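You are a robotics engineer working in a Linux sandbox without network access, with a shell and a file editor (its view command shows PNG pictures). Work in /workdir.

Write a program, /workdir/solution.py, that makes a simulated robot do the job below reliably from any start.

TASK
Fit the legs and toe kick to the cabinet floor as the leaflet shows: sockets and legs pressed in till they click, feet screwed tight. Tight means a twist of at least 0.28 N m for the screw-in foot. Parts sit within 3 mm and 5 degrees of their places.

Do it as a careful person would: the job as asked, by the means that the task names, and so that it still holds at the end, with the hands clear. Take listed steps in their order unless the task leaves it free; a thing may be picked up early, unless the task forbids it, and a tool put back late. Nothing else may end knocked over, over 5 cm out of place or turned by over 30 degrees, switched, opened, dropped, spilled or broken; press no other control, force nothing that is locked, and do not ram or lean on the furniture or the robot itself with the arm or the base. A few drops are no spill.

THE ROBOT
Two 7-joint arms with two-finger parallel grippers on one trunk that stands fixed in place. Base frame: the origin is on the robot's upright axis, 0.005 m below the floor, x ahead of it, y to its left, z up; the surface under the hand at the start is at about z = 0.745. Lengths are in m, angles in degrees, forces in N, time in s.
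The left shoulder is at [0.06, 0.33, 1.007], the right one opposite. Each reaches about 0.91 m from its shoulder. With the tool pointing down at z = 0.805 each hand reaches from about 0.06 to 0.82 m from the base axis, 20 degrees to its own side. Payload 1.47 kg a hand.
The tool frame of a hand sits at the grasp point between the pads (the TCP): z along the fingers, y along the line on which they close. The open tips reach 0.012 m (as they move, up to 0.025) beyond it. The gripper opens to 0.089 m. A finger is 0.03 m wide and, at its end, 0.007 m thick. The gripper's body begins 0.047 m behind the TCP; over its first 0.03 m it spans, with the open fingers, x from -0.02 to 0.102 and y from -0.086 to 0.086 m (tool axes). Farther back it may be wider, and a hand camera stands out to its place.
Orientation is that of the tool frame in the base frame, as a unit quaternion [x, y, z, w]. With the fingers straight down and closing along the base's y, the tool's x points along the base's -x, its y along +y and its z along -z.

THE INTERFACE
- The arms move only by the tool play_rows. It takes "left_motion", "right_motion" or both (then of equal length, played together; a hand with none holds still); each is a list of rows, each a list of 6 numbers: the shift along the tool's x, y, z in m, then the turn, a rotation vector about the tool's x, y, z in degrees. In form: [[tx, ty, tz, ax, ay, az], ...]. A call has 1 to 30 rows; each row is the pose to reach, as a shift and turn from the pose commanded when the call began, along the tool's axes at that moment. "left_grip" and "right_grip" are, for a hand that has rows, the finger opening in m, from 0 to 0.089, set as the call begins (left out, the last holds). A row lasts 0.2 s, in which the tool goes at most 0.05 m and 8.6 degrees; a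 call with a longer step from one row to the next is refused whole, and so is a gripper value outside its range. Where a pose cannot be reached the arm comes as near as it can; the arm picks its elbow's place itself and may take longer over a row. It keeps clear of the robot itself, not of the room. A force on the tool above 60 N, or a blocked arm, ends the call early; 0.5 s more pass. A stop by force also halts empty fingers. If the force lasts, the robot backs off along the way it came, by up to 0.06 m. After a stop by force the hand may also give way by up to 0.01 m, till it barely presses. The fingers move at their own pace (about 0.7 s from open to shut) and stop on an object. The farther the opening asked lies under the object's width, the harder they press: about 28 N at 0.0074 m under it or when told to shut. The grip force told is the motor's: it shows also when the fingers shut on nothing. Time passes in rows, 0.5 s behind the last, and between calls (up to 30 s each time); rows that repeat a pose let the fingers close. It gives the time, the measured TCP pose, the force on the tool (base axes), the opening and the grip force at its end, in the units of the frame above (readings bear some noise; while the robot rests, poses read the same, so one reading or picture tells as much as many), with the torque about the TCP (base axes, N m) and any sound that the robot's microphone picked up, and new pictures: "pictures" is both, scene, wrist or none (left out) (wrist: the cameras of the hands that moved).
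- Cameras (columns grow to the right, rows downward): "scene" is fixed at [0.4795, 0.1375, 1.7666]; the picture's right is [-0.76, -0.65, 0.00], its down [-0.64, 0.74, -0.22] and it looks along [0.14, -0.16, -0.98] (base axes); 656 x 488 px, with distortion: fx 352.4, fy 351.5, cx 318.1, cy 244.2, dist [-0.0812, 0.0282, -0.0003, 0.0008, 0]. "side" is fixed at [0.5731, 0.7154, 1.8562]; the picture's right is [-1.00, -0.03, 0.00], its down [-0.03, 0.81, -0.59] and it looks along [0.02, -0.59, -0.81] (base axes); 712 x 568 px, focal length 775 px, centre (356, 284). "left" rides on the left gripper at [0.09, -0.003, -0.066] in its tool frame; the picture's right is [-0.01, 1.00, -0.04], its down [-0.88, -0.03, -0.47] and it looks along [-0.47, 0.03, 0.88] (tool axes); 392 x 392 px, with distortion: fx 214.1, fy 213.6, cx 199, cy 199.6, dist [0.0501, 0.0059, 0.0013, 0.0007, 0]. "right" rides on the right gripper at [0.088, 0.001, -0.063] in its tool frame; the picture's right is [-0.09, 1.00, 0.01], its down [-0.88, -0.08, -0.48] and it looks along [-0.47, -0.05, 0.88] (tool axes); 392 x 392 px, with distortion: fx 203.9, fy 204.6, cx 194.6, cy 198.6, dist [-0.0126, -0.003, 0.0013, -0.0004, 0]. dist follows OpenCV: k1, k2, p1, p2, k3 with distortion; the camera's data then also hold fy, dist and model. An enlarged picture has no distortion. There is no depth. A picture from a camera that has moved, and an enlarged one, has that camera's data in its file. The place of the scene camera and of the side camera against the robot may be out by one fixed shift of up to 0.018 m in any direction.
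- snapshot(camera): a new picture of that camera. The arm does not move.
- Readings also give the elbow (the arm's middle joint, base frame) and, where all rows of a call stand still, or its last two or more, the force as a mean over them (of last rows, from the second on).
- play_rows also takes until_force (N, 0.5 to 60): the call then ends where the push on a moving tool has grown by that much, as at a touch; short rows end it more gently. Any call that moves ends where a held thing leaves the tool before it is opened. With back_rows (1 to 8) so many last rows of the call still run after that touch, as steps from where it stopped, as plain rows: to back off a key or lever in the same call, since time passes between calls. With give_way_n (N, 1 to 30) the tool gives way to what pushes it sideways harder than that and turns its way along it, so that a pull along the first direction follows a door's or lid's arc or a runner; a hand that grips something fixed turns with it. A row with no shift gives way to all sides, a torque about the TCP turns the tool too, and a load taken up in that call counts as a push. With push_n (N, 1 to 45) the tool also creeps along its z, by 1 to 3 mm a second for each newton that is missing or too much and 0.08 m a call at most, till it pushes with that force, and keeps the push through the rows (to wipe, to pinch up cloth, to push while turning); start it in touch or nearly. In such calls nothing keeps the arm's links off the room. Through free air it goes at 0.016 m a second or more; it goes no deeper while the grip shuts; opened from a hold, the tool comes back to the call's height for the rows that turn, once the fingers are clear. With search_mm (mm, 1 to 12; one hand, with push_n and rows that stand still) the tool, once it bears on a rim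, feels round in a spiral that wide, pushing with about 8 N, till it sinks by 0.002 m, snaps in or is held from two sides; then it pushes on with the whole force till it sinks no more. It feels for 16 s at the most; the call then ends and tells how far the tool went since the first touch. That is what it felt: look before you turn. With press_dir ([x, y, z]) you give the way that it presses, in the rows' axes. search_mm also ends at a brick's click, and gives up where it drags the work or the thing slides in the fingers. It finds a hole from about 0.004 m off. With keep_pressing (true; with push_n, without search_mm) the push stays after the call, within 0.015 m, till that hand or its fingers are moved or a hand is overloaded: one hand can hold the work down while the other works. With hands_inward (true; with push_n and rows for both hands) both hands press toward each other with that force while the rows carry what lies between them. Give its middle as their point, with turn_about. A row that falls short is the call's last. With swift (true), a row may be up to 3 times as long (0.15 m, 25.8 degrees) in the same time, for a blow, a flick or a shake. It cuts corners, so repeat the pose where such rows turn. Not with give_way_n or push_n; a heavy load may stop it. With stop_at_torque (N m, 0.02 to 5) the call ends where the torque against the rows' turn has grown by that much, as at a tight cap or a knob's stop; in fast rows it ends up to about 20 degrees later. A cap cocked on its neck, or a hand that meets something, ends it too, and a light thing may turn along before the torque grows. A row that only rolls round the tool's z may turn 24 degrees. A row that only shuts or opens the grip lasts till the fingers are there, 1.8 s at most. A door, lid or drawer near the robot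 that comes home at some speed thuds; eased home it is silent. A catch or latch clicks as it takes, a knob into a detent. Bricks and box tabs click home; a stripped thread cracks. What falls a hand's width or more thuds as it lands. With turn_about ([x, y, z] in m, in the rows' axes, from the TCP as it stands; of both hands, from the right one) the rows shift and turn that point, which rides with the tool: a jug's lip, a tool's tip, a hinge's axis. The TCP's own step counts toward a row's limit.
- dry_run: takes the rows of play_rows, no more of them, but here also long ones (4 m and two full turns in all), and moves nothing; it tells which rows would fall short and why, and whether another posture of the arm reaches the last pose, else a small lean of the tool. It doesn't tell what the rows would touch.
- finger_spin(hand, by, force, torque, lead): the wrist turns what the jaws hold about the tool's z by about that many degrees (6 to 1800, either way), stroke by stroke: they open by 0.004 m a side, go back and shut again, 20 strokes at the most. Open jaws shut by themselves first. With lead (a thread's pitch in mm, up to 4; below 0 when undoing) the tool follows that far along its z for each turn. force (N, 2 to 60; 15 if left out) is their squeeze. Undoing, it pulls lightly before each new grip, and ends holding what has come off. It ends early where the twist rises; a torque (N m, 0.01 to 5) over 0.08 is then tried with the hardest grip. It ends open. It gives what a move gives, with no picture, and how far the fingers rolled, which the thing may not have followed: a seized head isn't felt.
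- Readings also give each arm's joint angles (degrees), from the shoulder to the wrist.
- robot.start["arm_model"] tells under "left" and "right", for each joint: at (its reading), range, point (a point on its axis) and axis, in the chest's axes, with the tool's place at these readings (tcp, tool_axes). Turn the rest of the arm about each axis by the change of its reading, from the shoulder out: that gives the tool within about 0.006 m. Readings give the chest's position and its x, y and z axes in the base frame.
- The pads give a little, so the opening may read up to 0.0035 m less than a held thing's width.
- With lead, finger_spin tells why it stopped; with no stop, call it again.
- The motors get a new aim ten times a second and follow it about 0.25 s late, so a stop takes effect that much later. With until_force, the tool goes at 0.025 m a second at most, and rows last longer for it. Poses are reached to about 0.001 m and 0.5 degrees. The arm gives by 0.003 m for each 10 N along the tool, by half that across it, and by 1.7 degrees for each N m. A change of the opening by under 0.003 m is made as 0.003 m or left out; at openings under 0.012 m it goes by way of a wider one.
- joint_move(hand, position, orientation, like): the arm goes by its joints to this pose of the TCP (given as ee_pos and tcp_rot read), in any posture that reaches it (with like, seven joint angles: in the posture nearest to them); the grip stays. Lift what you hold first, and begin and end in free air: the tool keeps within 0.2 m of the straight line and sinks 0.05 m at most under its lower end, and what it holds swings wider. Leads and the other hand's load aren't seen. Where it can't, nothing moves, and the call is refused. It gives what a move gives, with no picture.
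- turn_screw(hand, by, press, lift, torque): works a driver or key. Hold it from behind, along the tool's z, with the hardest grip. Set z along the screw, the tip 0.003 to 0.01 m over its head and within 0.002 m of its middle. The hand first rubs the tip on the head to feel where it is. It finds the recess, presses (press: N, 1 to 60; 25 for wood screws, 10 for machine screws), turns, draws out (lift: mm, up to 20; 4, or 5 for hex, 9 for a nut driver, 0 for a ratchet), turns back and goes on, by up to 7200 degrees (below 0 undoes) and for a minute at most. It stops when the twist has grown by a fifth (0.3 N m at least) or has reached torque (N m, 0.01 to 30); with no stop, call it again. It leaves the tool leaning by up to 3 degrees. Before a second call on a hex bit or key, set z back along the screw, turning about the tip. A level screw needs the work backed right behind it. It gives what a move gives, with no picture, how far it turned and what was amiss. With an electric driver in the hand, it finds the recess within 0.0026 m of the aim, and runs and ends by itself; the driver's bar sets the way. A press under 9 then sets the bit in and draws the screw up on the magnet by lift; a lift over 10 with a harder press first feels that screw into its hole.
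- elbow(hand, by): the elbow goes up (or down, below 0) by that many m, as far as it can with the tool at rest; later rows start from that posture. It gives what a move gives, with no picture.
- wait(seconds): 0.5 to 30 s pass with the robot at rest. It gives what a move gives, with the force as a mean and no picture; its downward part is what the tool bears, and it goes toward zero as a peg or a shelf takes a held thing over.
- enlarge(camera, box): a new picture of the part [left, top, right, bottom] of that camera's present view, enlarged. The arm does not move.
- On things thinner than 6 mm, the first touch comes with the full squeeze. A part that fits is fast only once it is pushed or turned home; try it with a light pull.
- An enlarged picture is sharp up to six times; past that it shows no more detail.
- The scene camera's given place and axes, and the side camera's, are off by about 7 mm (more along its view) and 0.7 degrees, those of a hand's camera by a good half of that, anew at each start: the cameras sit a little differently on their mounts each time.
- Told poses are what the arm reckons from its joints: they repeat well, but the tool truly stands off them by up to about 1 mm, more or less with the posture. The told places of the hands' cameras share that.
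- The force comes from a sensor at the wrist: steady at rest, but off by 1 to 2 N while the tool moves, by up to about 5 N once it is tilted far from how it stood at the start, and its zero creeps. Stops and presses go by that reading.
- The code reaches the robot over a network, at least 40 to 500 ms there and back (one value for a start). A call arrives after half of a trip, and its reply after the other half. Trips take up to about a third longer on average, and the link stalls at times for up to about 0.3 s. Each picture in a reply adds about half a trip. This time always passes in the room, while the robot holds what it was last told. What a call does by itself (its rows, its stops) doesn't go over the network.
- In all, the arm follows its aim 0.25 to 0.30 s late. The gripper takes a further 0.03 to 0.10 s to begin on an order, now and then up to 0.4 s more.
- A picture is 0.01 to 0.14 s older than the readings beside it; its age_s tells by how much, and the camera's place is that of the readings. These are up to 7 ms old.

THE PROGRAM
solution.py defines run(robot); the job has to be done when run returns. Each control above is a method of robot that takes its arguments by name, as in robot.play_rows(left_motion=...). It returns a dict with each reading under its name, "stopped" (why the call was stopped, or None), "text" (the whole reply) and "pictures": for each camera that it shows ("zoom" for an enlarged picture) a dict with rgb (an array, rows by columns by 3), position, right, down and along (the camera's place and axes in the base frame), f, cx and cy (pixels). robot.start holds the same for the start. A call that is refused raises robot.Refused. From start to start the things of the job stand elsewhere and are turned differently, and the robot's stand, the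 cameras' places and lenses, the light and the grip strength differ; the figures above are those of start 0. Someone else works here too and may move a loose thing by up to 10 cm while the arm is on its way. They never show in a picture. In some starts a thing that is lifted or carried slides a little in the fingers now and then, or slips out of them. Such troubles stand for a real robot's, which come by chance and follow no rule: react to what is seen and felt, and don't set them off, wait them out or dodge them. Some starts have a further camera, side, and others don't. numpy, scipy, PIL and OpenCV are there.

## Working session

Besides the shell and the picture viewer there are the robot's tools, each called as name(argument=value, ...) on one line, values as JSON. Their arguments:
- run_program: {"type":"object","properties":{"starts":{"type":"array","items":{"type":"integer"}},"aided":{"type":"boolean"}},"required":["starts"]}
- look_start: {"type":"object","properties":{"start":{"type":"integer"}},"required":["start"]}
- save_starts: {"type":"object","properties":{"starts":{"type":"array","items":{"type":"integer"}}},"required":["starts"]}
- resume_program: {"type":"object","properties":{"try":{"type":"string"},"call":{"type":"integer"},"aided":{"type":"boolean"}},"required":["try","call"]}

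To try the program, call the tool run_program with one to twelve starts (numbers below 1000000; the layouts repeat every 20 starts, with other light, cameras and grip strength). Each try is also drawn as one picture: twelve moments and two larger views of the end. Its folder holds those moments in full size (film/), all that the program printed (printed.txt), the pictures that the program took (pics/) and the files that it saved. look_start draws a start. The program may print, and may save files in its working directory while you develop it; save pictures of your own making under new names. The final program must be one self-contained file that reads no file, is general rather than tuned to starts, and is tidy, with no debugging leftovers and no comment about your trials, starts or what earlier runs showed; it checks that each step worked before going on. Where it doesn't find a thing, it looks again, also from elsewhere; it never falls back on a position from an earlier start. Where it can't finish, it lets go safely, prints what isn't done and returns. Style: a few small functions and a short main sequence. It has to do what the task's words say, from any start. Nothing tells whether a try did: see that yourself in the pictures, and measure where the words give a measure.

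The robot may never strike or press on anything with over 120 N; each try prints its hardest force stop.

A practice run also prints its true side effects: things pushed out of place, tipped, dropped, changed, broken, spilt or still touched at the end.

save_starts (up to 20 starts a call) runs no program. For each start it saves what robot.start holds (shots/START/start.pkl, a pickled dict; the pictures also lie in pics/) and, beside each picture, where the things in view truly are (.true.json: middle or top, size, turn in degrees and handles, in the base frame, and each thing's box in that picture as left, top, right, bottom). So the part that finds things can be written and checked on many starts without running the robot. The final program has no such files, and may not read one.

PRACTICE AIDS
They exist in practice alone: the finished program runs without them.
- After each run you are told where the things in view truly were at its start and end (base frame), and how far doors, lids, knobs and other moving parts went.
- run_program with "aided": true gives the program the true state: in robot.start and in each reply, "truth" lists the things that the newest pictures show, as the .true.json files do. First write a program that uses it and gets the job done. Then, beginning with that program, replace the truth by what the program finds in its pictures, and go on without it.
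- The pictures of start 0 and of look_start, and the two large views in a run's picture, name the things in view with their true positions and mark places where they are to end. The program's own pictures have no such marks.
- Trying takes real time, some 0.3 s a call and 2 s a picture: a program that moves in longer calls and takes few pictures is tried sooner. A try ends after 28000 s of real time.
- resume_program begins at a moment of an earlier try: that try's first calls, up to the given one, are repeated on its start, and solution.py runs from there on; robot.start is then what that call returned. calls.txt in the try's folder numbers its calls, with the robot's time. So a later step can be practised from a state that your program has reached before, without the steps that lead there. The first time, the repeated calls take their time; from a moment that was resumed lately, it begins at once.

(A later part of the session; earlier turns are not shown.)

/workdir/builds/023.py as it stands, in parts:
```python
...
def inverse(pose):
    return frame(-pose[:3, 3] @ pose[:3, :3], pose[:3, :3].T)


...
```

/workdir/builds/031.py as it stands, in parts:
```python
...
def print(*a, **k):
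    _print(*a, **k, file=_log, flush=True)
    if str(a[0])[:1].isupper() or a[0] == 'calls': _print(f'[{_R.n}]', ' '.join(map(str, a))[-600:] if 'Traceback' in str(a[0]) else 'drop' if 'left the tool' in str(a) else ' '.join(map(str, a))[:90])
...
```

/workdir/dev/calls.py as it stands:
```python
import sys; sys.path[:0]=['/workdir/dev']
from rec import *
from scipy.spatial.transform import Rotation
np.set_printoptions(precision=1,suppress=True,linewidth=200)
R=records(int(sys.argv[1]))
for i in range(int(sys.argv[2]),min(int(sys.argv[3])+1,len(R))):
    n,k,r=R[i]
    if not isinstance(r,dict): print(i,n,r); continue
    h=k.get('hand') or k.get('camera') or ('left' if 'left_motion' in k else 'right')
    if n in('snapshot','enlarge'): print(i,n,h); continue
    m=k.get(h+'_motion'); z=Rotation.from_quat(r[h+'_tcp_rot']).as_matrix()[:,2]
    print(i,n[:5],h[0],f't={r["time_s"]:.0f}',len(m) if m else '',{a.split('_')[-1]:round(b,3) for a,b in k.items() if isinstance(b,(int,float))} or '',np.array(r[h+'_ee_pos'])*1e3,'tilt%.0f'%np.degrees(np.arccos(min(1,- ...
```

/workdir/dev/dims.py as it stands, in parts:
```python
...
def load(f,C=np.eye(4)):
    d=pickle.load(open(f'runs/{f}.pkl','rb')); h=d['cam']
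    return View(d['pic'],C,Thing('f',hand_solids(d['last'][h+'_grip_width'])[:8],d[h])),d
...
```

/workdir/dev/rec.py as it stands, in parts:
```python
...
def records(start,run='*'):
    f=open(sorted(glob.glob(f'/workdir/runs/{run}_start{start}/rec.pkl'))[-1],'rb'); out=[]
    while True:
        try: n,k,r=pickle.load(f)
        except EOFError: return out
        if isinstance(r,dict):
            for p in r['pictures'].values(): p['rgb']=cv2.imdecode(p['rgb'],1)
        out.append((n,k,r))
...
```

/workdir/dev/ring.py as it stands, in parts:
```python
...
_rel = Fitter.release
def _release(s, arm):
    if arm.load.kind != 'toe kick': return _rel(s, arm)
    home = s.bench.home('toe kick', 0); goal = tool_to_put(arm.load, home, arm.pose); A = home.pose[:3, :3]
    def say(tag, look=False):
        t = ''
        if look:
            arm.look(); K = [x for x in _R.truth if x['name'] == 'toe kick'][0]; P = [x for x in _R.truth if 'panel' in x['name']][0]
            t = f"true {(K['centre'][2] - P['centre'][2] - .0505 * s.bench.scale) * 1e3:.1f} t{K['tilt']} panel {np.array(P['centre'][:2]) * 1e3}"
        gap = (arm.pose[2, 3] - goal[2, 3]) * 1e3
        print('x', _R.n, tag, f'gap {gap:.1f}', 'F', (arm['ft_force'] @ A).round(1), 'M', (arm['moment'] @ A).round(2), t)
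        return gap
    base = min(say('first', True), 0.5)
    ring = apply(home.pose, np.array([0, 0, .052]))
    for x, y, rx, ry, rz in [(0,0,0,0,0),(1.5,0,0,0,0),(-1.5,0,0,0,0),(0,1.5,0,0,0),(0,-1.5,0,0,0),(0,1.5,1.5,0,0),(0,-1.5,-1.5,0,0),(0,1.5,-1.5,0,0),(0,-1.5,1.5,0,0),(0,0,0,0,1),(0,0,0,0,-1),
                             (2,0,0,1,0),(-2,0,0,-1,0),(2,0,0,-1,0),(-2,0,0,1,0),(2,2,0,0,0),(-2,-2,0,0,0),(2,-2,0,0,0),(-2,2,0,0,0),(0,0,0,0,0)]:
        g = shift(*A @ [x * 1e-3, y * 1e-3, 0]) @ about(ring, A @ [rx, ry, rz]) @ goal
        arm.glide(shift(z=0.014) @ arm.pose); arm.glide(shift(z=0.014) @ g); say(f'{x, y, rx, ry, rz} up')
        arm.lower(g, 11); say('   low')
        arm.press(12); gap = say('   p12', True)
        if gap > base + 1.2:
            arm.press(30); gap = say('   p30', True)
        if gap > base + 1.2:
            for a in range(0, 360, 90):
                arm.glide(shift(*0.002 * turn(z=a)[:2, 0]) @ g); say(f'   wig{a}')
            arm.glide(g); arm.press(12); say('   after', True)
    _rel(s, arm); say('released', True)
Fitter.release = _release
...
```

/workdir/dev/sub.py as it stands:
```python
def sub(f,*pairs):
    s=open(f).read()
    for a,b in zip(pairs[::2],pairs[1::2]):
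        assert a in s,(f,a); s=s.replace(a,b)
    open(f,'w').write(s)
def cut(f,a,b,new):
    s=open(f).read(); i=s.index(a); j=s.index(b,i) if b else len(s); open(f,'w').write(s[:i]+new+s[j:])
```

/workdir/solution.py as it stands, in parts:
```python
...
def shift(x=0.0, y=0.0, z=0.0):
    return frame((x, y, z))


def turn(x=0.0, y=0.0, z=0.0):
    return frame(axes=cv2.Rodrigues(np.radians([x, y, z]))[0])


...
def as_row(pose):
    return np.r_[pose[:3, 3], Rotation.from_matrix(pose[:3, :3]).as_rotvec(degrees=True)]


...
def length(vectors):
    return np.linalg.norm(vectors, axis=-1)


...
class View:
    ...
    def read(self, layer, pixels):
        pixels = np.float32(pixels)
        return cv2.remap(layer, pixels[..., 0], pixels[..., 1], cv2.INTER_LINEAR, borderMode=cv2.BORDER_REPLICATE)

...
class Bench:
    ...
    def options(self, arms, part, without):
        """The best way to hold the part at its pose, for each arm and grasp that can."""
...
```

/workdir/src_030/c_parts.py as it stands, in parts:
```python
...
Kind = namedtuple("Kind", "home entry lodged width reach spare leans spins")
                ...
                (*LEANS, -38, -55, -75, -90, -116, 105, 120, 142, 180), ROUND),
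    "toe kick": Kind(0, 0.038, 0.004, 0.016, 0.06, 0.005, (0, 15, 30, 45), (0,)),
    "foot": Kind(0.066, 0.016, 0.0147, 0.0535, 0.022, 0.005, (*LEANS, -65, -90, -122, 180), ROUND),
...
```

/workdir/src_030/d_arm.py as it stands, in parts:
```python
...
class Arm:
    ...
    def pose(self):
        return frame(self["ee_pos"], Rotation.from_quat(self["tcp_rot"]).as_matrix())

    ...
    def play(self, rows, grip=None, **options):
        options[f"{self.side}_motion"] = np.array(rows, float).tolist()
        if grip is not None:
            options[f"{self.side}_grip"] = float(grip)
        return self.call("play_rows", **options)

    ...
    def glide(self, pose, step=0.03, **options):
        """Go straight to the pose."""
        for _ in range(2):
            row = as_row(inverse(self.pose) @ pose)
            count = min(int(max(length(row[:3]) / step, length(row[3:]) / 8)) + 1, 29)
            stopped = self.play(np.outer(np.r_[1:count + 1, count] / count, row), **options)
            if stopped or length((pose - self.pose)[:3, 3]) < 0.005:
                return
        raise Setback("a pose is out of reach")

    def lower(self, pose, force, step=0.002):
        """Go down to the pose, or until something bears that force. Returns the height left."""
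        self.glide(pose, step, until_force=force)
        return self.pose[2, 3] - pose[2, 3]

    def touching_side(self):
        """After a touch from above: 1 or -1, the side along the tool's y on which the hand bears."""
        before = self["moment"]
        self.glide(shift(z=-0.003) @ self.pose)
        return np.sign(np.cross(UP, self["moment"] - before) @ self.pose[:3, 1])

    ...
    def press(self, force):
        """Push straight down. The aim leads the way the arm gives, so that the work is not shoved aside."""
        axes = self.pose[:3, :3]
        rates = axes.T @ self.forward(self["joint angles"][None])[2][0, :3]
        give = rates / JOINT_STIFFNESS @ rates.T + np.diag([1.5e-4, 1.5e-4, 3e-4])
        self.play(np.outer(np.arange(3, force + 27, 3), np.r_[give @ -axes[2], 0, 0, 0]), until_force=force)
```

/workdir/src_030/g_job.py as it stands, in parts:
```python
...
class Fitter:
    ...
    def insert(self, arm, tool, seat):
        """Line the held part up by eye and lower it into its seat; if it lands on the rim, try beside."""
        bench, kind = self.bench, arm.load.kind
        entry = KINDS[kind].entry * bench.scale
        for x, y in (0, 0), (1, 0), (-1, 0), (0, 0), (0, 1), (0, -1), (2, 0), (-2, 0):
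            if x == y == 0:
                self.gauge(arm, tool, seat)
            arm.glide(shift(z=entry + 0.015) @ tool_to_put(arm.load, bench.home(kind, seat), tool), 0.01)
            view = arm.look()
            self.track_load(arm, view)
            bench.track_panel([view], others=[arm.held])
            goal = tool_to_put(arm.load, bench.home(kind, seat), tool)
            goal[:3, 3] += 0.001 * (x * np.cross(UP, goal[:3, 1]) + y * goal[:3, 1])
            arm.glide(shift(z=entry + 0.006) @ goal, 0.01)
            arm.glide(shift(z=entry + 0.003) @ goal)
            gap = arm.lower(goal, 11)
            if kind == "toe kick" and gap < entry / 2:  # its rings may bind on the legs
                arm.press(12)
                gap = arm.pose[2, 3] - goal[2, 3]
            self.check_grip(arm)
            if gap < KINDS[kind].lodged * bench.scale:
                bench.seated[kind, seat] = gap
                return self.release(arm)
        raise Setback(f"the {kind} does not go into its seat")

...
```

```bash
cd /workdir && python3 - <<'EOF'
import sys; sys.path[:0]=['dev']
from sub import sub,cut
sub('src/g_job.py','''            if kind == "toe kick" and gap < entry / 2:  # its rings may bind on the legs
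                arm.press(12)
                gap = arm.pose[2, 3] - goal[2, 3]
''','''            if kind == "toe kick" and gap < 0.007:  # a ring may have caught on its leg
                gap = arm.stir_down(goal)
''')
sub('src/d_arm.py','''    def touching_side(self):
''','''    def stir_down(self, pose):
        """Circle round the pose under a light push, then press. Returns the height left."""
        circle = [shift(*0.002 * turn(z=heading)[:2, 0], -0.001) @ pose for heading in range(0, 720, 30)]
        self.play([as_row(inverse(self.pose) @ stage) for stage in (*circle, pose, pose)])
        self.press(12)
        return self.pose[2, 3] - pose[2, 3]

    def touching_side(self):
''')
sub('src/c_parts.py','Kind(0, 0.038, 0.004,','Kind(0, 0.038, 0.002,')
cut('dev/ring.py','    for x, y, rx, ry, rz in','    _rel(s, arm); say','''    for x, y in [(2,0),(-2,0),(2,2),(-2,-2),(2,-2),(-2,2),(0,2.5),(0,-2.5)] * 2:
        g = shift(*A @ [x * 1e-3, y * 1e-3, 0]) @ goal
        arm.glide(shift(z=0.014) @ arm.pose); arm.glide(shift(z=0.014) @ g)
        arm.lower(g, 11); say('   low', True)
        arm.stir_down(shift(*A @ [x * .4e-3, y * .4e-3, 0]) @ goal); gap = say('   stir', True)
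        if gap < 0: goal = shift(z=gap * 1e-3) @ goal
''')
EOF
./build.sh && cat dev/ring.py >> solution.py && python3 -c "import ast;ast.parse(open('solution.py').read())"
```

```text
(no output)
```

run_program(starts=[93,128,106,67], aided=true)

```text
start 93: the program ran to its end; ended at 631 s after 319 calls; force stops 0; side effects: none; picture: runs/032_start93/film.png
truly, at the start (base frame, m): cabinet floor panel middle [0.418, 0.091, 0.756], turned -93.0 degrees; toe kick middle [0.632, 0.116, 0.815], turned -102.0 degrees; leg socket middle [0.542, 0.446, 0.778], turned 93.0 degrees; leg socket middle [0.548, 0.335, 0.778], turned 93.0 degrees; leg socket middle [0.351, 0.459, 0.766], turned -28.0 degrees; leg socket middle [0.452, 0.329, 0.778], turned 93.0 degrees; cabinet leg middle [0.521, -0.122, 0.792], turned 116.0 degrees; cabinet leg middle [0.516, -0.218, 0.792], turned -4.0 degrees; cabinet leg middle [0.647, -0.204, 0.764], turned 101.0 degrees; cabinet leg middle [0.674, -0.131, 0.764], turned -69.0 degrees; screw-in foot middle [0.352, -0.113, 0.773], turned -179.0 degrees; screw-in foot middle [0.347, -0.21, 0.773], turned 111.0 degrees; screw-in foot middle [0.446, -0.118, 0.773], turned 120.0 degrees; screw-in foot middle [0.465, -0.333, 0.767], turned 126.0 degrees; leg parts board middle [0.455, -0.167, 0.758], turned -93.0 degrees; leg socket parts board middle [0.497, 0.388, 0.758], turned -87.0 degrees
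truly, at the end (base frame, m): cabinet floor panel middle [0.414, 0.091, 0.756], turned -93.0 degrees; toe kick middle [0.47, 0.088, 0.811], turned -93.0 degrees; leg socket middle [0.542, 0.446, 0.778], turned 93.0 degrees; leg socket middle [0.461, 0.183, 0.774], turned 87.0 degrees; leg socket middle [0.351, 0.459, 0.766], turned -28.0 degrees; leg socket middle [0.452, -0.006, 0.774], turned 87.0 degrees; cabinet leg middle [0.452, -0.006, 0.812], turned 126.0 degrees; cabinet leg middle [0.461, 0.183, 0.812], turned 45.0 degrees; cabinet leg middle [0.647, -0.204, 0.764], turned 101.0 degrees; cabinet leg middle [0.674, -0.131, 0.764], turned -69.0 degrees; screw-in foot middle [0.352, -0.113, 0.773], turned -179.0 degrees; screw-in foot middle [0.347, -0.21, 0.773], turned 111.0 degrees; screw-in foot middle [0.447, -0.118, 0.773], turned 120.0 degrees; screw-in foot middle [0.465, -0.333, 0.767], turned 126.0 degrees; leg socket parts board middle [0.497, 0.388, 0.758], turned -87.0 degrees
[319] All parts are fitted.
[319] calls 319 sim 630.4 real 872 cpu 82

start 128: the program ran to its end; ended at 778 s after 386 calls; force stops 0; side effects: legs floor hangs over the edge; picture: runs/032_start128/film.png
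truly, at the start (base frame, m): cabinet floor panel middle [0.436, 0.032, 0.754], turned -97.0 degrees; toe kick middle [0.634, 0.004, 0.811], turned -93.0 degrees; leg socket middle [0.563, 0.34, 0.776], turned 66.0 degrees; leg socket middle [0.519, 0.241, 0.776], turned 66.0 degrees; leg socket middle [0.478, 0.378, 0.776], turned 66.0 degrees; leg socket middle [0.434, 0.28, 0.776], turned 66.0 degrees; cabinet leg middle [0.523, -0.236, 0.789], turned 24.0 degrees; cabinet leg middle [0.509, -0.329, 0.789], turned -6.0 degrees; cabinet leg middle [0.687, -0.29, 0.762], turned -172.0 degrees; cabinet leg middle [0.668, -0.41, 0.762], turned 6.0 degrees; screw-in foot middle [0.36, -0.211, 0.771], turned -49.0 degrees; screw-in foot middle [0.346, -0.304, 0.771], turned -34.0 degrees; screw-in foot middle [0.451, -0.225, 0.771], turned 81.0 degrees; screw-in foot middle [0.506, -0.425, 0.764], turned 157.0 degrees; leg parts board middle [0.454, -0.273, 0.756], turned -99.0 degrees; toe kick parts board middle [0.65, 0.004, 0.763], turned -93.0 degrees
truly, at the end (base frame, m): cabinet floor panel middle [0.331, 0.049, 0.754], turned -97.0 degrees; toe kick middle [0.385, 0.042, 0.807], turned -97.0 degrees; leg socket middle [0.361, -0.047, 0.772], turned -97.0 degrees; leg socket middle [0.384, 0.135, 0.772], turned -97.0 degrees; leg socket middle [0.463, 0.395, 0.776], turned 54.0 degrees; leg socket middle [0.4, 0.308, 0.776], turned 54.0 degrees; cabinet leg middle [0.361, -0.047, 0.808], turned 52.0 degrees; cabinet leg middle [0.384, 0.135, 0.808], turned 40.0 degrees; cabinet leg middle [0.687, -0.29, 0.762], turned -172.0 degrees; cabinet leg middle [0.668, -0.41, 0.762], turned 6.0 degrees; screw-in foot middle [0.36, -0.211, 0.771], turned -49.0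 degrees; screw-in foot middle [0.346, -0.304, 0.771], turned -34.0 degrees; screw-in foot middle [0.451, -0.225, 0.771], turned 81.0 degrees; screw-in foot middle [0.506, -0.425, 0.764], turned 157.0 degrees; leg socket parts board middle [0.469, 0.324, 0.756], turned -126.0 degrees; leg parts board middle [0.454, -0.273, 0.756], turned -99.0 degrees
[208] Setback: a pose is out of reach
[386] All parts are fitted.
[386] calls 386 sim 778.3 real 1040 cpu 134

start 106: the program ran to its end; ended at 622 s after 343 calls; force stops 0; side effects: none; picture: runs/032_start106/film.png
truly, at the start (base frame, m): cabinet floor panel middle [0.475, -0.044, 0.757], turned -83.0 degrees; toe kick middle [0.663, 0.0, 0.815], turned -84.0 degrees; leg socket middle [0.501, 0.366, 0.779], turned 96.0 degrees; leg socket middle [0.512, 0.257, 0.779], turned 96.0 degrees; leg socket middle [0.406, 0.357, 0.779], turned 96.0 degrees; leg socket middle [0.417, 0.247, 0.779], turned 96.0 degrees; cabinet leg middle [0.516, -0.436, 0.765], turned -166.0 degrees; cabinet leg middle [0.615, -0.425, 0.765], turned 83.0 degrees; cabinet leg middle [0.802, -0.233, 0.765], turned 82.0 degrees; cabinet leg middle [0.794, -0.34, 0.765], turned -113.0 degrees; screw-in foot middle [0.427, -0.255, 0.773], turned 115.0 degrees; screw-in foot middle [0.435, -0.35, 0.773], turned 88.0 degrees; screw-in foot middle [0.519, -0.248, 0.773], turned 133.0 degrees; screw-in foot middle [0.527, -0.342, 0.773], turned 131.0 degrees; leg parts board middle [0.534, -0.294, 0.759], turned -85.0 degrees; leg socket parts board middle [0.459, 0.307, 0.759], turned -84.0 degrees
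truly, at the end (base frame, m): cabinet floor panel middle [0.472, -0.047, 0.757], turned -83.0 degrees; toe kick middle [0.526, -0.04, 0.811], turned -83.0 degrees; leg socket middle [0.501, 0.366, 0.779], turned 96.0 degrees; leg socket middle [0.525, -0.134, 0.775], turned 97.0 degrees; leg socket middle [0.406, 0.357, 0.779], turned 96.0 degrees; leg socket middle [0.503, 0.051, 0.775], turned 96.0 degrees; cabinet leg middle [0.516, -0.436, 0.765], turned -166.0 degrees; cabinet leg middle [0.525, -0.134, 0.812], turned 48.0 degrees; cabinet leg middle [0.503, 0.051, 0.812], turned 157.0 degrees; cabinet leg middle [0.794, -0.34, 0.765], turned -113.0 degrees; screw-in foot middle [0.427, -0.255, 0.773], turned 115.0 degrees; screw-in foot middle [0.435, -0.35, 0.773], turned 88.0 degrees; screw-in foot middle [0.519, -0.248, 0.773], turned 133.0 degrees; screw-in foot middle [0.527, -0.342, 0.773], turned 131.0 degrees; leg socket parts board middle [0.459, 0.307, 0.759], turned -84.0 degrees; yellow cloth middle [0.643, 0.578, 0.77], its own corners [[0.547, 0.512, 0.748], [0.643, 0.553, 0.748], [0.759, 0.673, 0.748], [0.63, 0.516, 0.748]], 25% lying open
[343] All parts are fitted.
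[343] calls 343 sim 622.1 real 878 cpu 104

start 67: the program ran to its end; ended at 715 s after 319 calls; force stops 0; side effects: none; picture: runs/032_start67/film.png
truly, at the start (base frame, m): cabinet floor panel middle [0.473, 0.076, 0.751], turned 11.0 degrees; toe kick middle [0.701, 0.105, 0.809], turned -77.0 degrees; leg socket middle [0.518, 0.43, 0.773], turned 93.0 degrees; leg socket middle [0.523, 0.32, 0.773], turned 93.0 degrees; leg socket middle [0.423, 0.425, 0.773], turned 93.0 degrees; leg socket middle [0.428, 0.316, 0.773], turned 93.0 degrees; cabinet leg middle [0.594, -0.147, 0.787], turned -173.0 degrees; cabinet leg middle [0.602, -0.241, 0.787], turned 162.0 degrees; cabinet leg middle [0.767, -0.165, 0.76], turned 70.0 degrees; cabinet leg middle [0.665, -0.235, 0.787], turned 110.0 degrees; screw-in foot middle [0.428, -0.162, 0.768], turned -18.0 degrees; screw-in foot middle [0.437, -0.256, 0.768], turned -26.0 degrees; screw-in foot middle [0.52, -0.153, 0.768], turned -130.0 degrees; screw-in foot middle [0.584, -0.334, 0.762], turned 174.0 degrees; leg parts board middle [0.535, -0.199, 0.753], turned -85.0 degrees; leg socket parts board middle [0.473, 0.373, 0.753], turned -87.0 degrees
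truly, at the end (base frame, m): cabinet floor panel middle [0.472, 0.074, 0.751], turned 11.0 degrees; toe kick middle [0.461, 0.128, 0.805], turned 11.0 degrees; leg socket middle [0.373, 0.098, 0.769], turned 11.0 degrees; leg socket middle [0.555, 0.133, 0.769], turned -169.0 degrees; leg socket middle [0.423, 0.425, 0.773], turned 93.0 degrees; leg socket middle [0.428, 0.316, 0.773], turned 93.0 degrees; cabinet leg middle [0.555, 0.133, 0.806], turned -156.0 degrees; cabinet leg middle [0.373, 0.098, 0.806], turned -151.0 degrees; cabinet leg middle [0.767, -0.165, 0.76], turned 70.0 degrees; cabinet leg middle [0.665, -0.235, 0.787], turned 110.0 degrees; screw-in foot middle [0.428, -0.162, 0.768], turned -18.0 degrees; screw-in foot middle [0.437, -0.256, 0.768], turned -26.0 degrees; screw-in foot middle [0.52, -0.153, 0.768], turned -130.0 degrees; screw-in foot middle [0.584, -0.334, 0.762], turned 174.0 degrees; leg socket parts board middle [0.473, 0.373, 0.753], turned -87.0 degrees
[319] All parts are fitted.
[319] calls 319 sim 714.5 real 981 cpu 153
```

```bash
cd /workdir && for s in 93 128 106 67; do echo $s; grep "^x" runs/032_start$s/log.txt | grep true | sed -E 's/.* ([a-z0-9]+) gap ([-0-9.]+).*true ([-0-9.]+) (t[0-9]+).*/\1:\2\/\3\4/' | tr '\n' ' '; echo; done
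```

```text
93
first:-0.2/0.7t0 low:2.8/3.7t1 stir:1.8/2.7t1 low:0.8/1.7t0 stir:-0.5/0.7t0 low:2.5/2.7t1 stir:2.1/2.7t1 low:1.5/1.7t1 stir:0.0/0.7t0 low:3.3/3.7t0 stir:1.7/2.7t1 low:0.3/1.7t0 stir:-0.4/0.7t0 low:0.6/0.7t0 stir:-0.1/0.7t0 low:0.2/0.7t0 stir:-0.2/0.7t0 low:1.9/2.7t1 stir:1.9/2.7t1 low:1.3/1.7t1 stir:-0.1/0.7t0 low:2.6/3.7t1 stir:1.8/2.7t1 low:1.5/2.7t1 stir:-0.4/0.7t0 low:2.2/2.7t1 stir:1.9/2.7t1 low:1.3/1.7t1 stir:-0.1/0.7t0 low:-0.1/0.7t0 stir:-0.1/0.7t0 low:0.1/0.7t0 stir:-0.2/0.7t0 released:0.1/0.7t0 
128
first:8.1/4.4t0 low:8.8/4.4t1 stir:7.9/4.4t1 first:0.0/0.4t0 low:0.9/1.4t0 stir:-0.2/0.4t0 low:0.4/0.4t0 stir:0.1/0.4t0 low:0.1/0.4t0 stir:-0.2/0.4t0 low:0.0/0.4t0 stir:0.0/0.4t0 low:0.4/0.4t0 stir:0.0/0.4t0 low:0.6/1.4t0 stir:-0.2/0.4t0 low:0.4/0.4t0 stir:0.0/0.4t0 low:0.0/0.4t0 stir:0.0/0.4t0 low:0.1/0.4t0 stir:-0.1/0.4t0 low:0.2/0.4t0 stir:-0.1/0.4t0 low:0.7/1.4t0 stir:-0.2/0.4t0 low:0.5/1.4t0 stir:0.1/0.4t0 low:0.7/1.4t0 stir:-0.1/0.4t0 low:1.0/1.4t0 stir:-0.1/0.4t0 low:0.2/1.4t1 stir:-0.2/0.4t0 low:0.3/0.4t0 stir:0.0/0.4t0 released:-0.7/0.4t0 
106
first:0.4/0.7t0 low:0.4/0.7t0 stir:0.2/0.7t0 low:0.8/0.7t0 stir:-0.1/0.7t0 low:0.3/0.7t0 stir:0.2/-0.3t0 low:0.7/0.7t0 stir:0.1/-0.3t0 low:0.0/-0.3t0 stir:0.1/0.7t0 low:1.2/1.7t0 stir:0.2/-0.3t0 low:-0.2/0.7t0 stir:0.2/-0.3t0 low:0.1/-0.3t0 stir:-0.1/0.7t0 low:0.8/0.7t0 stir:0.0/0.7t0 low:1.0/1.7t1 stir:-0.1/-0.3t0 low:0.4/0.7t0 stir:0.1/-0.3t0 low:0.4/0.7t0 stir:-0.2/0.7t0 low:0.6/0.7t0 stir:0.1/0.7t0 low:1.5/1.7t0 stir:-0.2/0.7t0 low:1.1/0.7t0 stir:0.3/-0.3t0 low:0.4/0.7t0 stir:-0.2/0.7t0 released:0.2/0.7t0 
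67
first:-0.2/0.9t0 low:0.7/1.9t0 stir:-0.4/0.9t0 low:0.3/0.9t0 stir:-0.3/0.9t0 low:1.0/1.9t0 stir:-0.5/0.9t0 low:0.1/0.9t0 stir:-0.2/0.9t0 low:0.6/1.9t0 stir:-0.5/0.9t0 low:1.0/1.9t0 stir:-0.4/0.9t1 low:0.3/0.9t0 stir:-0.5/0.9t0 low:0.9/1.9t0 stir:-0.2/0.9t0 low:0.4/0.9t0 stir:-0.2/0.9t0 low:0.0/0.9t0 stir:-0.2/0.9t0 low:0.3/0.9t0 stir:-0.1/0.9t0 low:0.8/1.9t0 stir:-0.2/0.9t0 low:0.4/1.9t0 stir:-0.5/0.9t0 low:0.8/1.9t0 stir:-0.1/0.9t1 low:-0.1/0.9t0 stir:-0.5/0.9t0 low:1.0/1.9t0 stir:-0.4/0.9t0 released:-0.1/0.9t0 
```

```bash
cd /workdir && grep -A26 "toe kick \[" runs/032_start128/log.txt | head -30 | cut -c1-130; echo; grep "^x" runs/032_start93/log.txt | head -14 | sed 's/  */ /g' | cut -c1-130
```

```text
x 200 first gap -0.2 F [-0.7 -0.6 -1.3] M [ 0.01 -0.38 -0.06] true 0.7 t0 panel [415. 91.]
x 204 low gap 2.8 F [-3.9 -1.3 1.5] M [-0.04 -0.5 -0.12] true 3.7 t1 panel [415. 89.]
x 207 stir gap 1.8 F [-0.7 -0.1 -1.4] M [-0.01 0.23 0.05] true 2.7 t1 panel [416. 89.]
x 211 low gap 0.8 F [ 1.3 -0.1 0.6] M [0.03 0.39 0.08] true 1.7 t0 panel [415. 92.]
x 214 stir gap -0.5 F [-0.4 -0.3 -0.4] M [0.02 0.4 0.12] true 0.7 t0 panel [415. 92.]
x 218 low gap 2.5 F [-3.1 -1.5 1. ] M [-0.06 -0.52 -0.08] true 2.7 t1 panel [417. 89.]
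x 221 stir gap 2.1 F [ 0. 0. -2.4] M [ 0. -0.24 0.02] true 2.7 t1 panel [417. 89.]
x 225 low gap 1.5 F [ 1.7 2.3 -0.3] M [0.02 0.31 0.06] true 1.7 t1 panel [414. 92.]
x 228 stir gap 0.0 F [-0.8 -0.4 -0.5] M [-0.05 -0.32 -0.06] true 0.7 t0 panel [414. 92.]
x 232 low gap 3.3 F [-3.9 -0.1 1.5] M [ 0.02 -0.49 -0.17] true 3.7 t0 panel [414. 89.]
x 235 stir gap 1.7 F [ 0. -0.2 -2.1] M [0. 0.12 0.02] true 2.7 t1 panel [414. 88.]
x 239 low gap 0.3 F [ 1.5 -0.1 -0.6] M [-0.04 0.29 0.11] true 1.7 t0 panel [418. 92.]
x 242 stir gap -0.4 F [-0.2 1. -2.7] M [-0.02 -0.01 0.06] true 0.7 t0 panel [417. 92.]
x 246 low gap 0.6 F [-2.8 -0.6 -1.8] M [-0.04 -0.19 -0.08] true 0.7 t0 panel [417. 91.]
```

```bash
cd /workdir && grep -n -B22 -m1 "^x" runs/032_start128/log.txt | cut -c1-170; grep -c "" runs/032_start128/log.txt; grep "^\[" runs/032_start128/log.txt | cut -c1-150;  grep "^\[" runs/032_start93/log.txt | cut -c1-100
```

```text
47-   150 pick 0.79 0.3 0.3 0.0 0.0 0.0 1.3
48-   152 lower straddle -0.0
49-   158 track_panel 0.83 -0.6 -0.2 0.0 0.0 0.0 -0.0
50-   158 track_panel 0.83 -0.6 -0.2 0.0 0.0 0.0 -0.0
51-   160 lower gauge 11.4
52-   162 track_load 0.61 -1.7 0.3 -0.0 0.0 -0.2 0.9
53-   162 track_panel 0.86 -0.0 -0.1 0.0 0.0 0.0 0.0
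54-   162 track_panel 0.86 -0.0 -0.1 0.0 0.0 0.0 0.0
55-   165 lower insert 1.2
56-   171 track_panel 0.79 -0.3 -0.1 0.0 0.0 0.0 0.1
57-   171 track_panel 0.79 -0.3 -0.1 0.0 0.0 0.0 0.1
58-   173 lower reach_over 0.6
59-   heard 174 snap
60-   178 pick 0.74 -0.5 0.7 0.1 0.0 0.0 0.1
61-   180 lower straddle 0.1
62-   184 track_panel 0.81 0.4 -0.3 0.0 0.0 0.0 -0.0
63-   184 track_panel 0.81 0.4 -0.3 0.0 0.0 0.0 -0.0
64-   186 lower gauge 10.7
65-   188 track_load 0.57 0.9 0.5 0.0 0.1 -0.3 0.1
66-   188 track_panel 0.91 -0.2 0.2 0.0 0.0 0.0 0.2
67-   188 track_panel 0.91 -0.2 0.2 0.0 0.0 0.0 0.2
68-   197 lower put_down 7.7
69:x 198 first gap 8.1 F [ 0.1  0.2 -1.4] M [ 0.03  0.05 -0.01] true 4.4 t0 panel [432.  33.]
144
[72] survey s=1.0408 [0.4368 0.0327 0.7537] f0(347,-304,5) f0(361,-211,5) f0(452,-224,5) f0(507,-424,-1) l0(510,-328,3) l0(524,-235,3) l90(669,-409,-0
[242] survey s=1.0408 [0.3331 0.0496 0.7537] f0(347,-303,5) f0(361,-211,5) f0(452,-224,5) f0(507,-423,-2) l90(669,-409,-0) l90(687,-289,0) s0(400,308,
[65] survey s=1.0747 [0.4182 0.0915 0.7559] f0(347,-209,5) f0(352,-113,5) f0(446,-117,5) f0(466,-333
```

```bash
cd /workdir && sed -n 64,80p runs/032_start128/log.txt | cut -c1-150;  python3 dev/calls.py 128 186 199 j; python3 - <<'EOF'
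import sys; sys.path[:0]=['/workdir/dev']
from rec import *
R=records(128)
for i in (190,191,192): print(i,R[i][2]['text'][:330].replace('\n',' | '), R[i][2]['right_moment'])
EOF
```

```text
   186 lower gauge 10.7
   188 track_load 0.57 0.9 0.5 0.0 0.1 -0.3 0.1
   188 track_panel 0.91 -0.2 0.2 0.0 0.0 0.0 0.2
   188 track_panel 0.91 -0.2 0.2 0.0 0.0 0.0 0.2
   197 lower put_down 7.7
x 198 first gap 8.1 F [ 0.1  0.2 -1.4] M [ 0.03  0.05 -0.01] true 4.4 t0 panel [432.  33.]
   201 lower _release 8.8
x 202    low gap 8.8 F [ 0.5  1.3 -2.9] M [ 0.04  0.04 -0.04] true 4.4 t1 panel [333.  49.]
x 205    stir gap 7.9 F [-0.1  0.9 -2.1] M [ 0.06 -0.1  -0.14] true 4.4 t1 panel [333.  49.]
Setback: a pose is out of reach
   209 lower let_go 37.7
   235 track_panel 0.23 3.6 2.3 0.0 0.0 0.0 -0.2
   235 track_panel 0.30 12.7 1.0 0.0 0.0 0.0 -0.3
   235 track_panel 0.85 2.1 -1.4 0.0 0.0 0.0 -0.2
   235 track_panel 0.85 2.1 -1.4 0.0 0.0 0.0 -0.2
   239 find_open_end 0.86 0.4 -1.6 0.0 0.0 0.0 0.0
   bore 1.42
186 play_ r t=376 25 {'force': 4} [525.2  23.4 890. ] tilt0 F [ 0.1 -0.3 -1.7] w16.8  hand): the force on the tool changed by as mu [ 35  26   3  95  -1  59 -46]
187 play_ r t=378 3  [515.6  24.3 904.9] tilt0 F [-0.2 -0.4 -3.5] w16.8   [ 36  24   3  96  -1  60 -44]
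188 snapshot right
189 play_ r t=379 2  [516.9  25.  896.4] tilt0 F [ 0.  -0.3 -3.3] w16.8   [ 36  24   3  97  -1  59 -44]
190 play_ r t=381 2  [515.2  25.6 892.9] tilt1 F [ 0.2 -0.3 -3.3] w16.8   [ 35  24   3  98  -1  58 -45]
191 play_ r t=386 23 {'force': 11} [517.   25.6 856.6] tilt0 F [-2.1 -2.4  6.7] w16.8   [ 35  27   3  99  -1  54 -45]
192 play_ r t=388 5 {'force': 11} [517.   25.7 856.6] tilt0 F [-3.9 -4.9 15.6] w16.8   [ 35  27   3  99  -2  54 -44]
193 play_ r t=390 4  [515.4  24.7 911.5] tilt0 F [ 0.1 -0.2 -3.2] w16.8   [ 35  24   4  95  -2  62 -44]
194 play_ r t=391 2  [517.   26.  924.5] tilt0 F [ 0.1 -0.2 -3.7] w16.8   [ 35  23   4  94  -2  63 -44]
195 joint r t=393   [662.8   3.6 924.2] tilt0 F [ 0.1 -0.1 -3.6] w16.8   [ 28  52   3  47  -2  81 -57]
196 play_ r t=394 3  [661.7   3.4 893.9] tilt0 F [-0.1 -0.2 -3.3] w16.8   [ 27  51   3  53  -2  76 -57]
197 play_ r t=398 16 {'force': 4} [662.8   3.9 858.6] tilt0 F [ 0.2 -0.1 -1.4] w16.8  hand): the force on the tool changed by as mu [ 27  52   3  57  -2  71 -57]
198 snapshot right
199 play_ r t=399 2  [662.4   4.1 871.7] tilt0 F [ 0.1  0.2 -3.6] w16.8   [ 27  52   3  56  -3  73 -57]
190 time_s: 380.6 | left_ee_pos: [0.3004, 0.5597, 1.0571] | left_tcp_rot: [0.924, 0.383, 0.0, -0.001] | left_ft_force: [0.1, 0.1, -0.4] | left_moment: [-0.01, 0.01, 0.0] | left_grip_width: 0.06 | left_grip_force: 0.2 | left_joint angles: [-42.9, -28.7, -0.6, 129.1, -0.4, 79.5, 1.7] | left_elbow: [-0.0101, 0.2658, 1.2888] | right_ee_pos: [0.5152, 0.02 [0.05, 0.04, 0.0]
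191 time_s: 386.0 | left_ee_pos: [0.3002, 0.5597, 1.0572] | left_tcp_rot: [0.924, 0.383, 0.0, -0.001] | left_ft_force: [0.3, 0.3, -0.5] | left_moment: [-0.03, 0.04, -0.01] | left_grip_width: 0.06 | left_grip_force: 0.0 | left_joint angles: [-42.9, -28.7, -0.6, 129.1, -0.4, 79.5, 1.7] | left_elbow: [-0.0101, 0.2658, 1.2888] | right_ee_pos: [0.517, 0.0 [0.2, 0.08, 0.02]
192 time_s: 387.8 | left_ee_pos: [0.3, 0.5596, 1.0573] | left_tcp_rot: [0.924, 0.383, 0.0, -0.001] | left_ft_force: [0.5, 0.3, -0.2] | left_moment: [-0.04, 0.07, 0.0] | left_grip_width: 0.06 | left_grip_force: 0.0 | left_joint angles: [-42.9, -28.7, -0.6, 129.1, -0.4, 79.5, 1.7] | left_elbow: [-0.0101, 0.2658, 1.2888] | right_ee_pos: [0.517, 0.0257,  [0.03, 0.17, 0.04]
```

```bash
cd /workdir && python3 - <<'EOF'
import sys; sys.path[:0]=['dev']
from sub import sub,cut
sub('src/g_job.py','gap < 0.007:  # a ring','gap < 0.008:  # a ring','arm.stir_down','arm.wiggle_down')
cut('src/d_arm.py','    def stir_down','    def touching_side','''    def wiggle_down(self, pose):
        """Sweep to and fro through the pose under a light push, then press. Returns the height left."""
        stages = [shift(*0.0035 * side * turn(z=heading)[:2, 0], -0.001) @ pose
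                  for heading in (0, 90, 45, 135) for side in (1, 1, 0.2, -0.2, -1, -1, 0)]
        self.play([as_row(inverse(self.pose) @ stage) for stage in (*stages, pose, pose)])
        self.press(12)
        return self.pose[2, 3] - pose[2, 3]

''')
sub('src/d_arm.py','''        """Go straight to the pose."""
''','''        """Go straight to the pose; under a load the arm gives, and may end farther from it."""
        tolerance = max(0.005, 0.0007 * options.get("until_force", 0))
''','length((pose - self.pose)[:3, 3]) < 0.005','length((pose - self.pose)[:3, 3]) < tolerance')
sub('dev/ring.py','stir_down','wiggle_down',"if arm.load.kind != 'toe kick':","if arm.load.kind != 'toe kick' or ('toe kick', 0) not in s.bench.seated:")
EOF
./build.sh && cat dev/ring.py >> solution.py && python3 -c "import ast;ast.parse(open('solution.py').read())"
```

```text
(no output)
```

run_program(starts=[93,128,113], aided=true)

```text
start 93: the program ran to its end; ended at 640 s after 313 calls; force stops 0; side effects: none; picture: runs/033_start93/film.png
truly, at the start (base frame, m): cabinet floor panel middle [0.418, 0.091, 0.756], turned -93.0 degrees; toe kick middle [0.632, 0.116, 0.815], turned -102.0 degrees; leg socket middle [0.542, 0.446, 0.778], turned 93.0 degrees; leg socket middle [0.548, 0.335, 0.778], turned 93.0 degrees; leg socket middle [0.351, 0.459, 0.766], turned -28.0 degrees; leg socket middle [0.452, 0.329, 0.778], turned 93.0 degrees; cabinet leg middle [0.521, -0.122, 0.792], turned 116.0 degrees; cabinet leg middle [0.516, -0.218, 0.792], turned -4.0 degrees; cabinet leg middle [0.647, -0.204, 0.764], turned 101.0 degrees; cabinet leg middle [0.674, -0.131, 0.764], turned -69.0 degrees; screw-in foot middle [0.352, -0.113, 0.773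], turned -179.0 degrees; screw-in foot middle [0.347, -0.21, 0.773], turned 111.0 degrees; screw-in foot middle [0.446, -0.118, 0.773], turned 120.0 degrees; screw-in foot middle [0.465, -0.333, 0.767], turned 126.0 degrees; leg parts board middle [0.455, -0.167, 0.758], turned -93.0 degrees; leg socket parts board middle [0.497, 0.388, 0.758], turned -87.0 degrees
truly, at the end (base frame, m): cabinet floor panel middle [0.413, 0.091, 0.756], turned -93.0 degrees; toe kick middle [0.469, 0.088, 0.811], turned -93.0 degrees; leg socket middle [0.542, 0.446, 0.778], turned 93.0 degrees; leg socket middle [0.462, 0.183, 0.774], turned 86.0 degrees; leg socket middle [0.351, 0.459, 0.766], turned -28.0 degrees; leg socket middle [0.451, -0.006, 0.774], turned 87.0 degrees; cabinet leg middle [0.451, -0.006, 0.812], turned 132.0 degrees; cabinet leg middle [0.462, 0.183, 0.812], turned 45.0 degrees; cabinet leg middle [0.647, -0.204, 0.764], turned 101.0 degrees; cabinet leg middle [0.674, -0.131, 0.764], turned -69.0 degrees; screw-in foot middle [0.352, -0.113, 0.773], turned -179.0 degrees; screw-in foot middle [0.347, -0.21, 0.773], turned 111.0 degrees; screw-in foot middle [0.446, -0.118, 0.773], turned 120.0 degrees; screw-in foot middle [0.465, -0.333, 0.767], turned 126.0 degrees; leg socket parts board middle [0.497, 0.388, 0.758], turned -87.0 degrees
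[313] All parts are fitted.
[313] calls 313 sim 639.5 real 767 cpu 74

start 128: the program ran to its end; ended at 627 s after 311 calls; force stops 0; side effects: none; picture: runs/033_start128/film.png
truly, at the start (base frame, m): cabinet floor panel middle [0.436, 0.032, 0.754], turned -97.0 degrees; toe kick middle [0.634, 0.004, 0.811], turned -93.0 degrees; leg socket middle [0.563, 0.34, 0.776], turned 66.0 degrees; leg socket middle [0.519, 0.241, 0.776], turned 66.0 degrees; leg socket middle [0.478, 0.378, 0.776], turned 66.0 degrees; leg socket middle [0.434, 0.28, 0.776], turned 66.0 degrees; cabinet leg middle [0.523, -0.236, 0.789], turned 24.0 degrees; cabinet leg middle [0.509, -0.329, 0.789], turned -6.0 degrees; cabinet leg middle [0.687, -0.29, 0.762], turned -172.0 degrees; cabinet leg middle [0.668, -0.41, 0.762], turned 6.0 degrees; screw-in foot middle [0.36, -0.211, 0.771], turned -49.0 degrees; screw-in foot middle [0.346, -0.304, 0.771], turned -34.0 degrees; screw-in foot middle [0.451, -0.225, 0.771], turned 81.0 degrees; screw-in foot middle [0.506, -0.425, 0.764], turned 157.0 degrees; leg parts board middle [0.454, -0.273, 0.756], turned -99.0 degrees; toe kick parts board middle [0.65, 0.004, 0.763], turned -93.0 degrees
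truly, at the end (base frame, m): cabinet floor panel middle [0.432, 0.034, 0.754], turned -97.0 degrees; toe kick middle [0.486, 0.029, 0.809], turned -96.0 degrees; leg socket middle [0.463, -0.061, 0.772], turned -96.0 degrees; leg socket middle [0.484, 0.121, 0.772], turned -97.0 degrees; leg socket middle [0.478, 0.379, 0.776], turned 66.0 degrees; leg socket middle [0.434, 0.28, 0.776], turned 66.0 degrees; cabinet leg middle [0.463, -0.061, 0.808], turned 46.0 degrees; cabinet leg middle [0.484, 0.121, 0.808], turned 53.0 degrees; cabinet leg middle [0.647, -0.349, 0.762], turned -78.0 degrees; cabinet leg middle [0.668, -0.41, 0.762], turned 6.0 degrees; screw-in foot middle [0.36, -0.211, 0.771], turned -49.0 degrees; screw-in foot middle [0.346, -0.304, 0.771], turned -34.0 degrees; screw-in foot middle [0.451, -0.225, 0.771], turned 81.0 degrees; screw-in foot middle [0.506, -0.425, 0.764], turned 157.0 degrees; leg socket parts board middle [0.499, 0.31, 0.756], turned -114.0 degrees; leg parts board middle [0.454, -0.273, 0.756], turned -99.0 degrees
[311] All parts are fitted.
[311] calls 311 sim 626.5 real 743 cpu 77

start 113: the program ran to its end; ended at 723 s after 319 calls; force stops 0; side effects: none; picture: runs/033_start113/film.png
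truly, at the start (base frame, m): cabinet floor panel middle [0.418, 0.091, 0.756], turned -93.0 degrees; toe kick middle [0.632, 0.116, 0.815], turned -102.0 degrees; leg socket middle [0.542, 0.446, 0.778], turned 93.0 degrees; leg socket middle [0.548, 0.335, 0.778], turned 93.0 degrees; leg socket middle [0.351, 0.459, 0.766], turned -28.0 degrees; leg socket middle [0.452, 0.329, 0.778], turned 93.0 degrees; cabinet leg middle [0.521, -0.122, 0.792], turned 116.0 degrees; cabinet leg middle [0.516, -0.218, 0.792], turned -4.0 degrees; cabinet leg middle [0.647, -0.204, 0.764], turned 101.0 degrees; cabinet leg middle [0.674, -0.131, 0.764], turned -69.0 degrees; screw-in foot middle [0.352, -0.113, 0.773], turned -179.0 degrees; screw-in foot middle [0.347, -0.21, 0.773], turned 111.0 degrees; screw-in foot middle [0.446, -0.118, 0.773], turned 120.0 degrees; screw-in foot middle [0.465, -0.333, 0.767], turned 126.0 degrees; leg parts board middle [0.455, -0.167, 0.758], turned -93.0 degrees; leg socket parts board middle [0.497, 0.388, 0.758], turned -87.0 degrees
truly, at the end (base frame, m): cabinet floor panel middle [0.413, 0.093, 0.756], turned -93.0 degrees; toe kick middle [0.469, 0.091, 0.811], turned -93.0 degrees; leg socket middle [0.542, 0.446, 0.778], turned 93.0 degrees; leg socket middle [0.461, 0.185, 0.774], turned 88.0 degrees; leg socket middle [0.351, 0.459, 0.766], turned -28.0 degrees; leg socket middle [0.452, -0.004, 0.774], turned 88.0 degrees; cabinet leg middle [0.452, -0.004, 0.812], turned 124.0 degrees; cabinet leg middle [0.461, 0.185, 0.812], turned 41.0 degrees; cabinet leg middle [0.647, -0.204, 0.764], turned 101.0 degrees; cabinet leg middle [0.674, -0.131, 0.764], turned -69.0 degrees; screw-in foot middle [0.352, -0.114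, 0.773], turned -179.0 degrees; screw-in foot middle [0.347, -0.21, 0.773], turned 111.0 degrees; screw-in foot middle [0.447, -0.119, 0.773], turned 120.0 degrees; screw-in foot middle [0.465, -0.333, 0.767], turned 126.0 degrees; leg socket parts board middle [0.497, 0.388, 0.758], turned -87.0 degrees
[319] All parts are fitted.
[319] calls 319 sim 722.9 real 877 cpu 104
```

```bash
cd /workdir && for s in 93 128 113; do echo $s; grep "lower insert" runs/033_start$s/log.txt | tail -1; grep "^x" runs/033_start$s/log.txt | grep true | sed -E 's/.* ([a-z0-9]+) gap ([-0-9.]+).*true ([-0-9.]+) (t[0-9]+).*/\1:\2\/\3\4/' | tr '\n' ' '; echo; done
```

```text
93
   191 lower insert 0.4
first:-0.5/0.7t0 low:0.2/0.7t0 stir:-0.5/0.7t0 low:0.0/0.7t0 stir:0.0/0.7t0 low:2.0/2.7t1 stir:-0.5/0.7t0 low:0.2/0.7t0 stir:0.1/0.7t0 low:2.1/2.7t1 stir:1.8/2.7t1 low:0.9/1.7t1 stir:-0.2/0.7t0 low:0.7/1.7t0 stir:-0.1/0.7t0 low:0.6/0.7t0 stir:-0.4/0.7t0 low:0.2/0.7t0 stir:-0.1/0.7t0 low:0.2/0.7t0 stir:-0.1/0.7t0 low:2.3/2.7t1 stir:-0.1/0.7t0 low:-0.2/0.7t0 stir:-0.2/0.7t0 low:2.5/2.7t1 stir:1.6/2.7t1 low:0.4/0.7t0 stir:-0.5/0.7t0 low:0.5/0.7t0 stir:0.1/0.7t0 low:0.3/0.7t0 stir:0.0/0.7t0 released:0.2/0.7t0 
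128
   189 lower insert 2.6
first:2.0/2.4t1 low:1.9/2.4t1 stir:1.2/2.4t1 low:1.6/2.4t1 stir:0.7/2.4t1 low:1.2/2.4t1 stir:-1.3/0.4t0 low:2.2/2.4t1 stir:1.5/2.4t1 low:1.4/2.4t1 stir:0.8/2.4t1 low:0.9/2.4t1 stir:0.5/2.4t1 low:0.6/2.4t1 stir:0.3/2.4t1 low:0.5/2.4t1 stir:0.0/2.4t1 low:0.5/2.4t1 stir:-2.1/0.4t0 low:2.6/3.4t1 stir:1.6/2.4t1 low:1.6/2.4t1 stir:-0.9/0.4t0 low:2.4/3.4t1 stir:1.7/2.4t1 low:1.4/2.4t1 stir:-0.9/1.4t0 low:1.8/2.4t1 stir:1.3/2.4t1 low:1.5/2.4t1 stir:1.1/2.4t1 low:1.1/2.4t1 stir:0.4/2.4t1 released:0.4/2.4t1 
113
   197 lower insert 0.6
first:-0.1/0.7t0 low:0.7/1.7t0 stir:-0.2/0.7t0 low:0.2/0.7t0 stir:-0.3/0.7t0 low:0.7/1.7t1 stir:0.1/0.7t0 low:0.6/0.7t1 stir:-0.2/0.7t0 low:0.6/1.7t1 stir:0.1/0.7t0 low:0.9/1.7t1 stir:0.0/0.7t0 low:0.1/0.7t1 stir:-0.1/0.7t0 low:0.5/0.7t1 stir:-0.1/0.7t0 low:0.3/0.7t0 stir:-0.2/0.7t0 low:0.4/0.7t1 stir:0.0/0.7t0 low:0.6/1.7t0 stir:0.0/0.7t0 low:0.5/1.7t1 stir:-0.1/0.7t0 low:0.5/0.7t0 stir:-0.2/0.7t0 low:0.4/1.7t1 stir:-0.1/0.7t0 low:0.3/0.7t0 stir:-0.1/0.7t0 low:1.4/1.7t0 stir:-0.1/0.7t0 released:-0.3/0.7t0 
```

```bash
cd /workdir && python3 - <<'EOF'
import sys; sys.path[:0]=['dev']
from sub import sub,cut
sub('src/g_job.py','arm.wiggle_down','arm.ease_down')
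cut('src/d_arm.py','    def wiggle_down','    def touching_side','''    def ease_down(self, pose):
        """While the load hangs above the pose, lift it a little and lower it beside. Returns the height left."""
        gap = self.pose[2, 3] - pose[2, 3]
        for heading in range(0, 1080, 135):
            if gap > 0.0011:
                beside = shift(*0.0015 * turn(z=heading)[:2, 0]) @ pose
                self.glide(shift(z=gap + 0.001) @ beside, 0.002)
                gap = self.lower(shift(z=-0.001) @ beside, 11) - 0.001
        return gap

''')
sub('dev/ring.py','wiggle_down','ease_down')
EOF
./build.sh && cat dev/ring.py >> solution.py && python3 -c "import ast;ast.parse(open('solution.py').read())"
```

```text
(no output)
```

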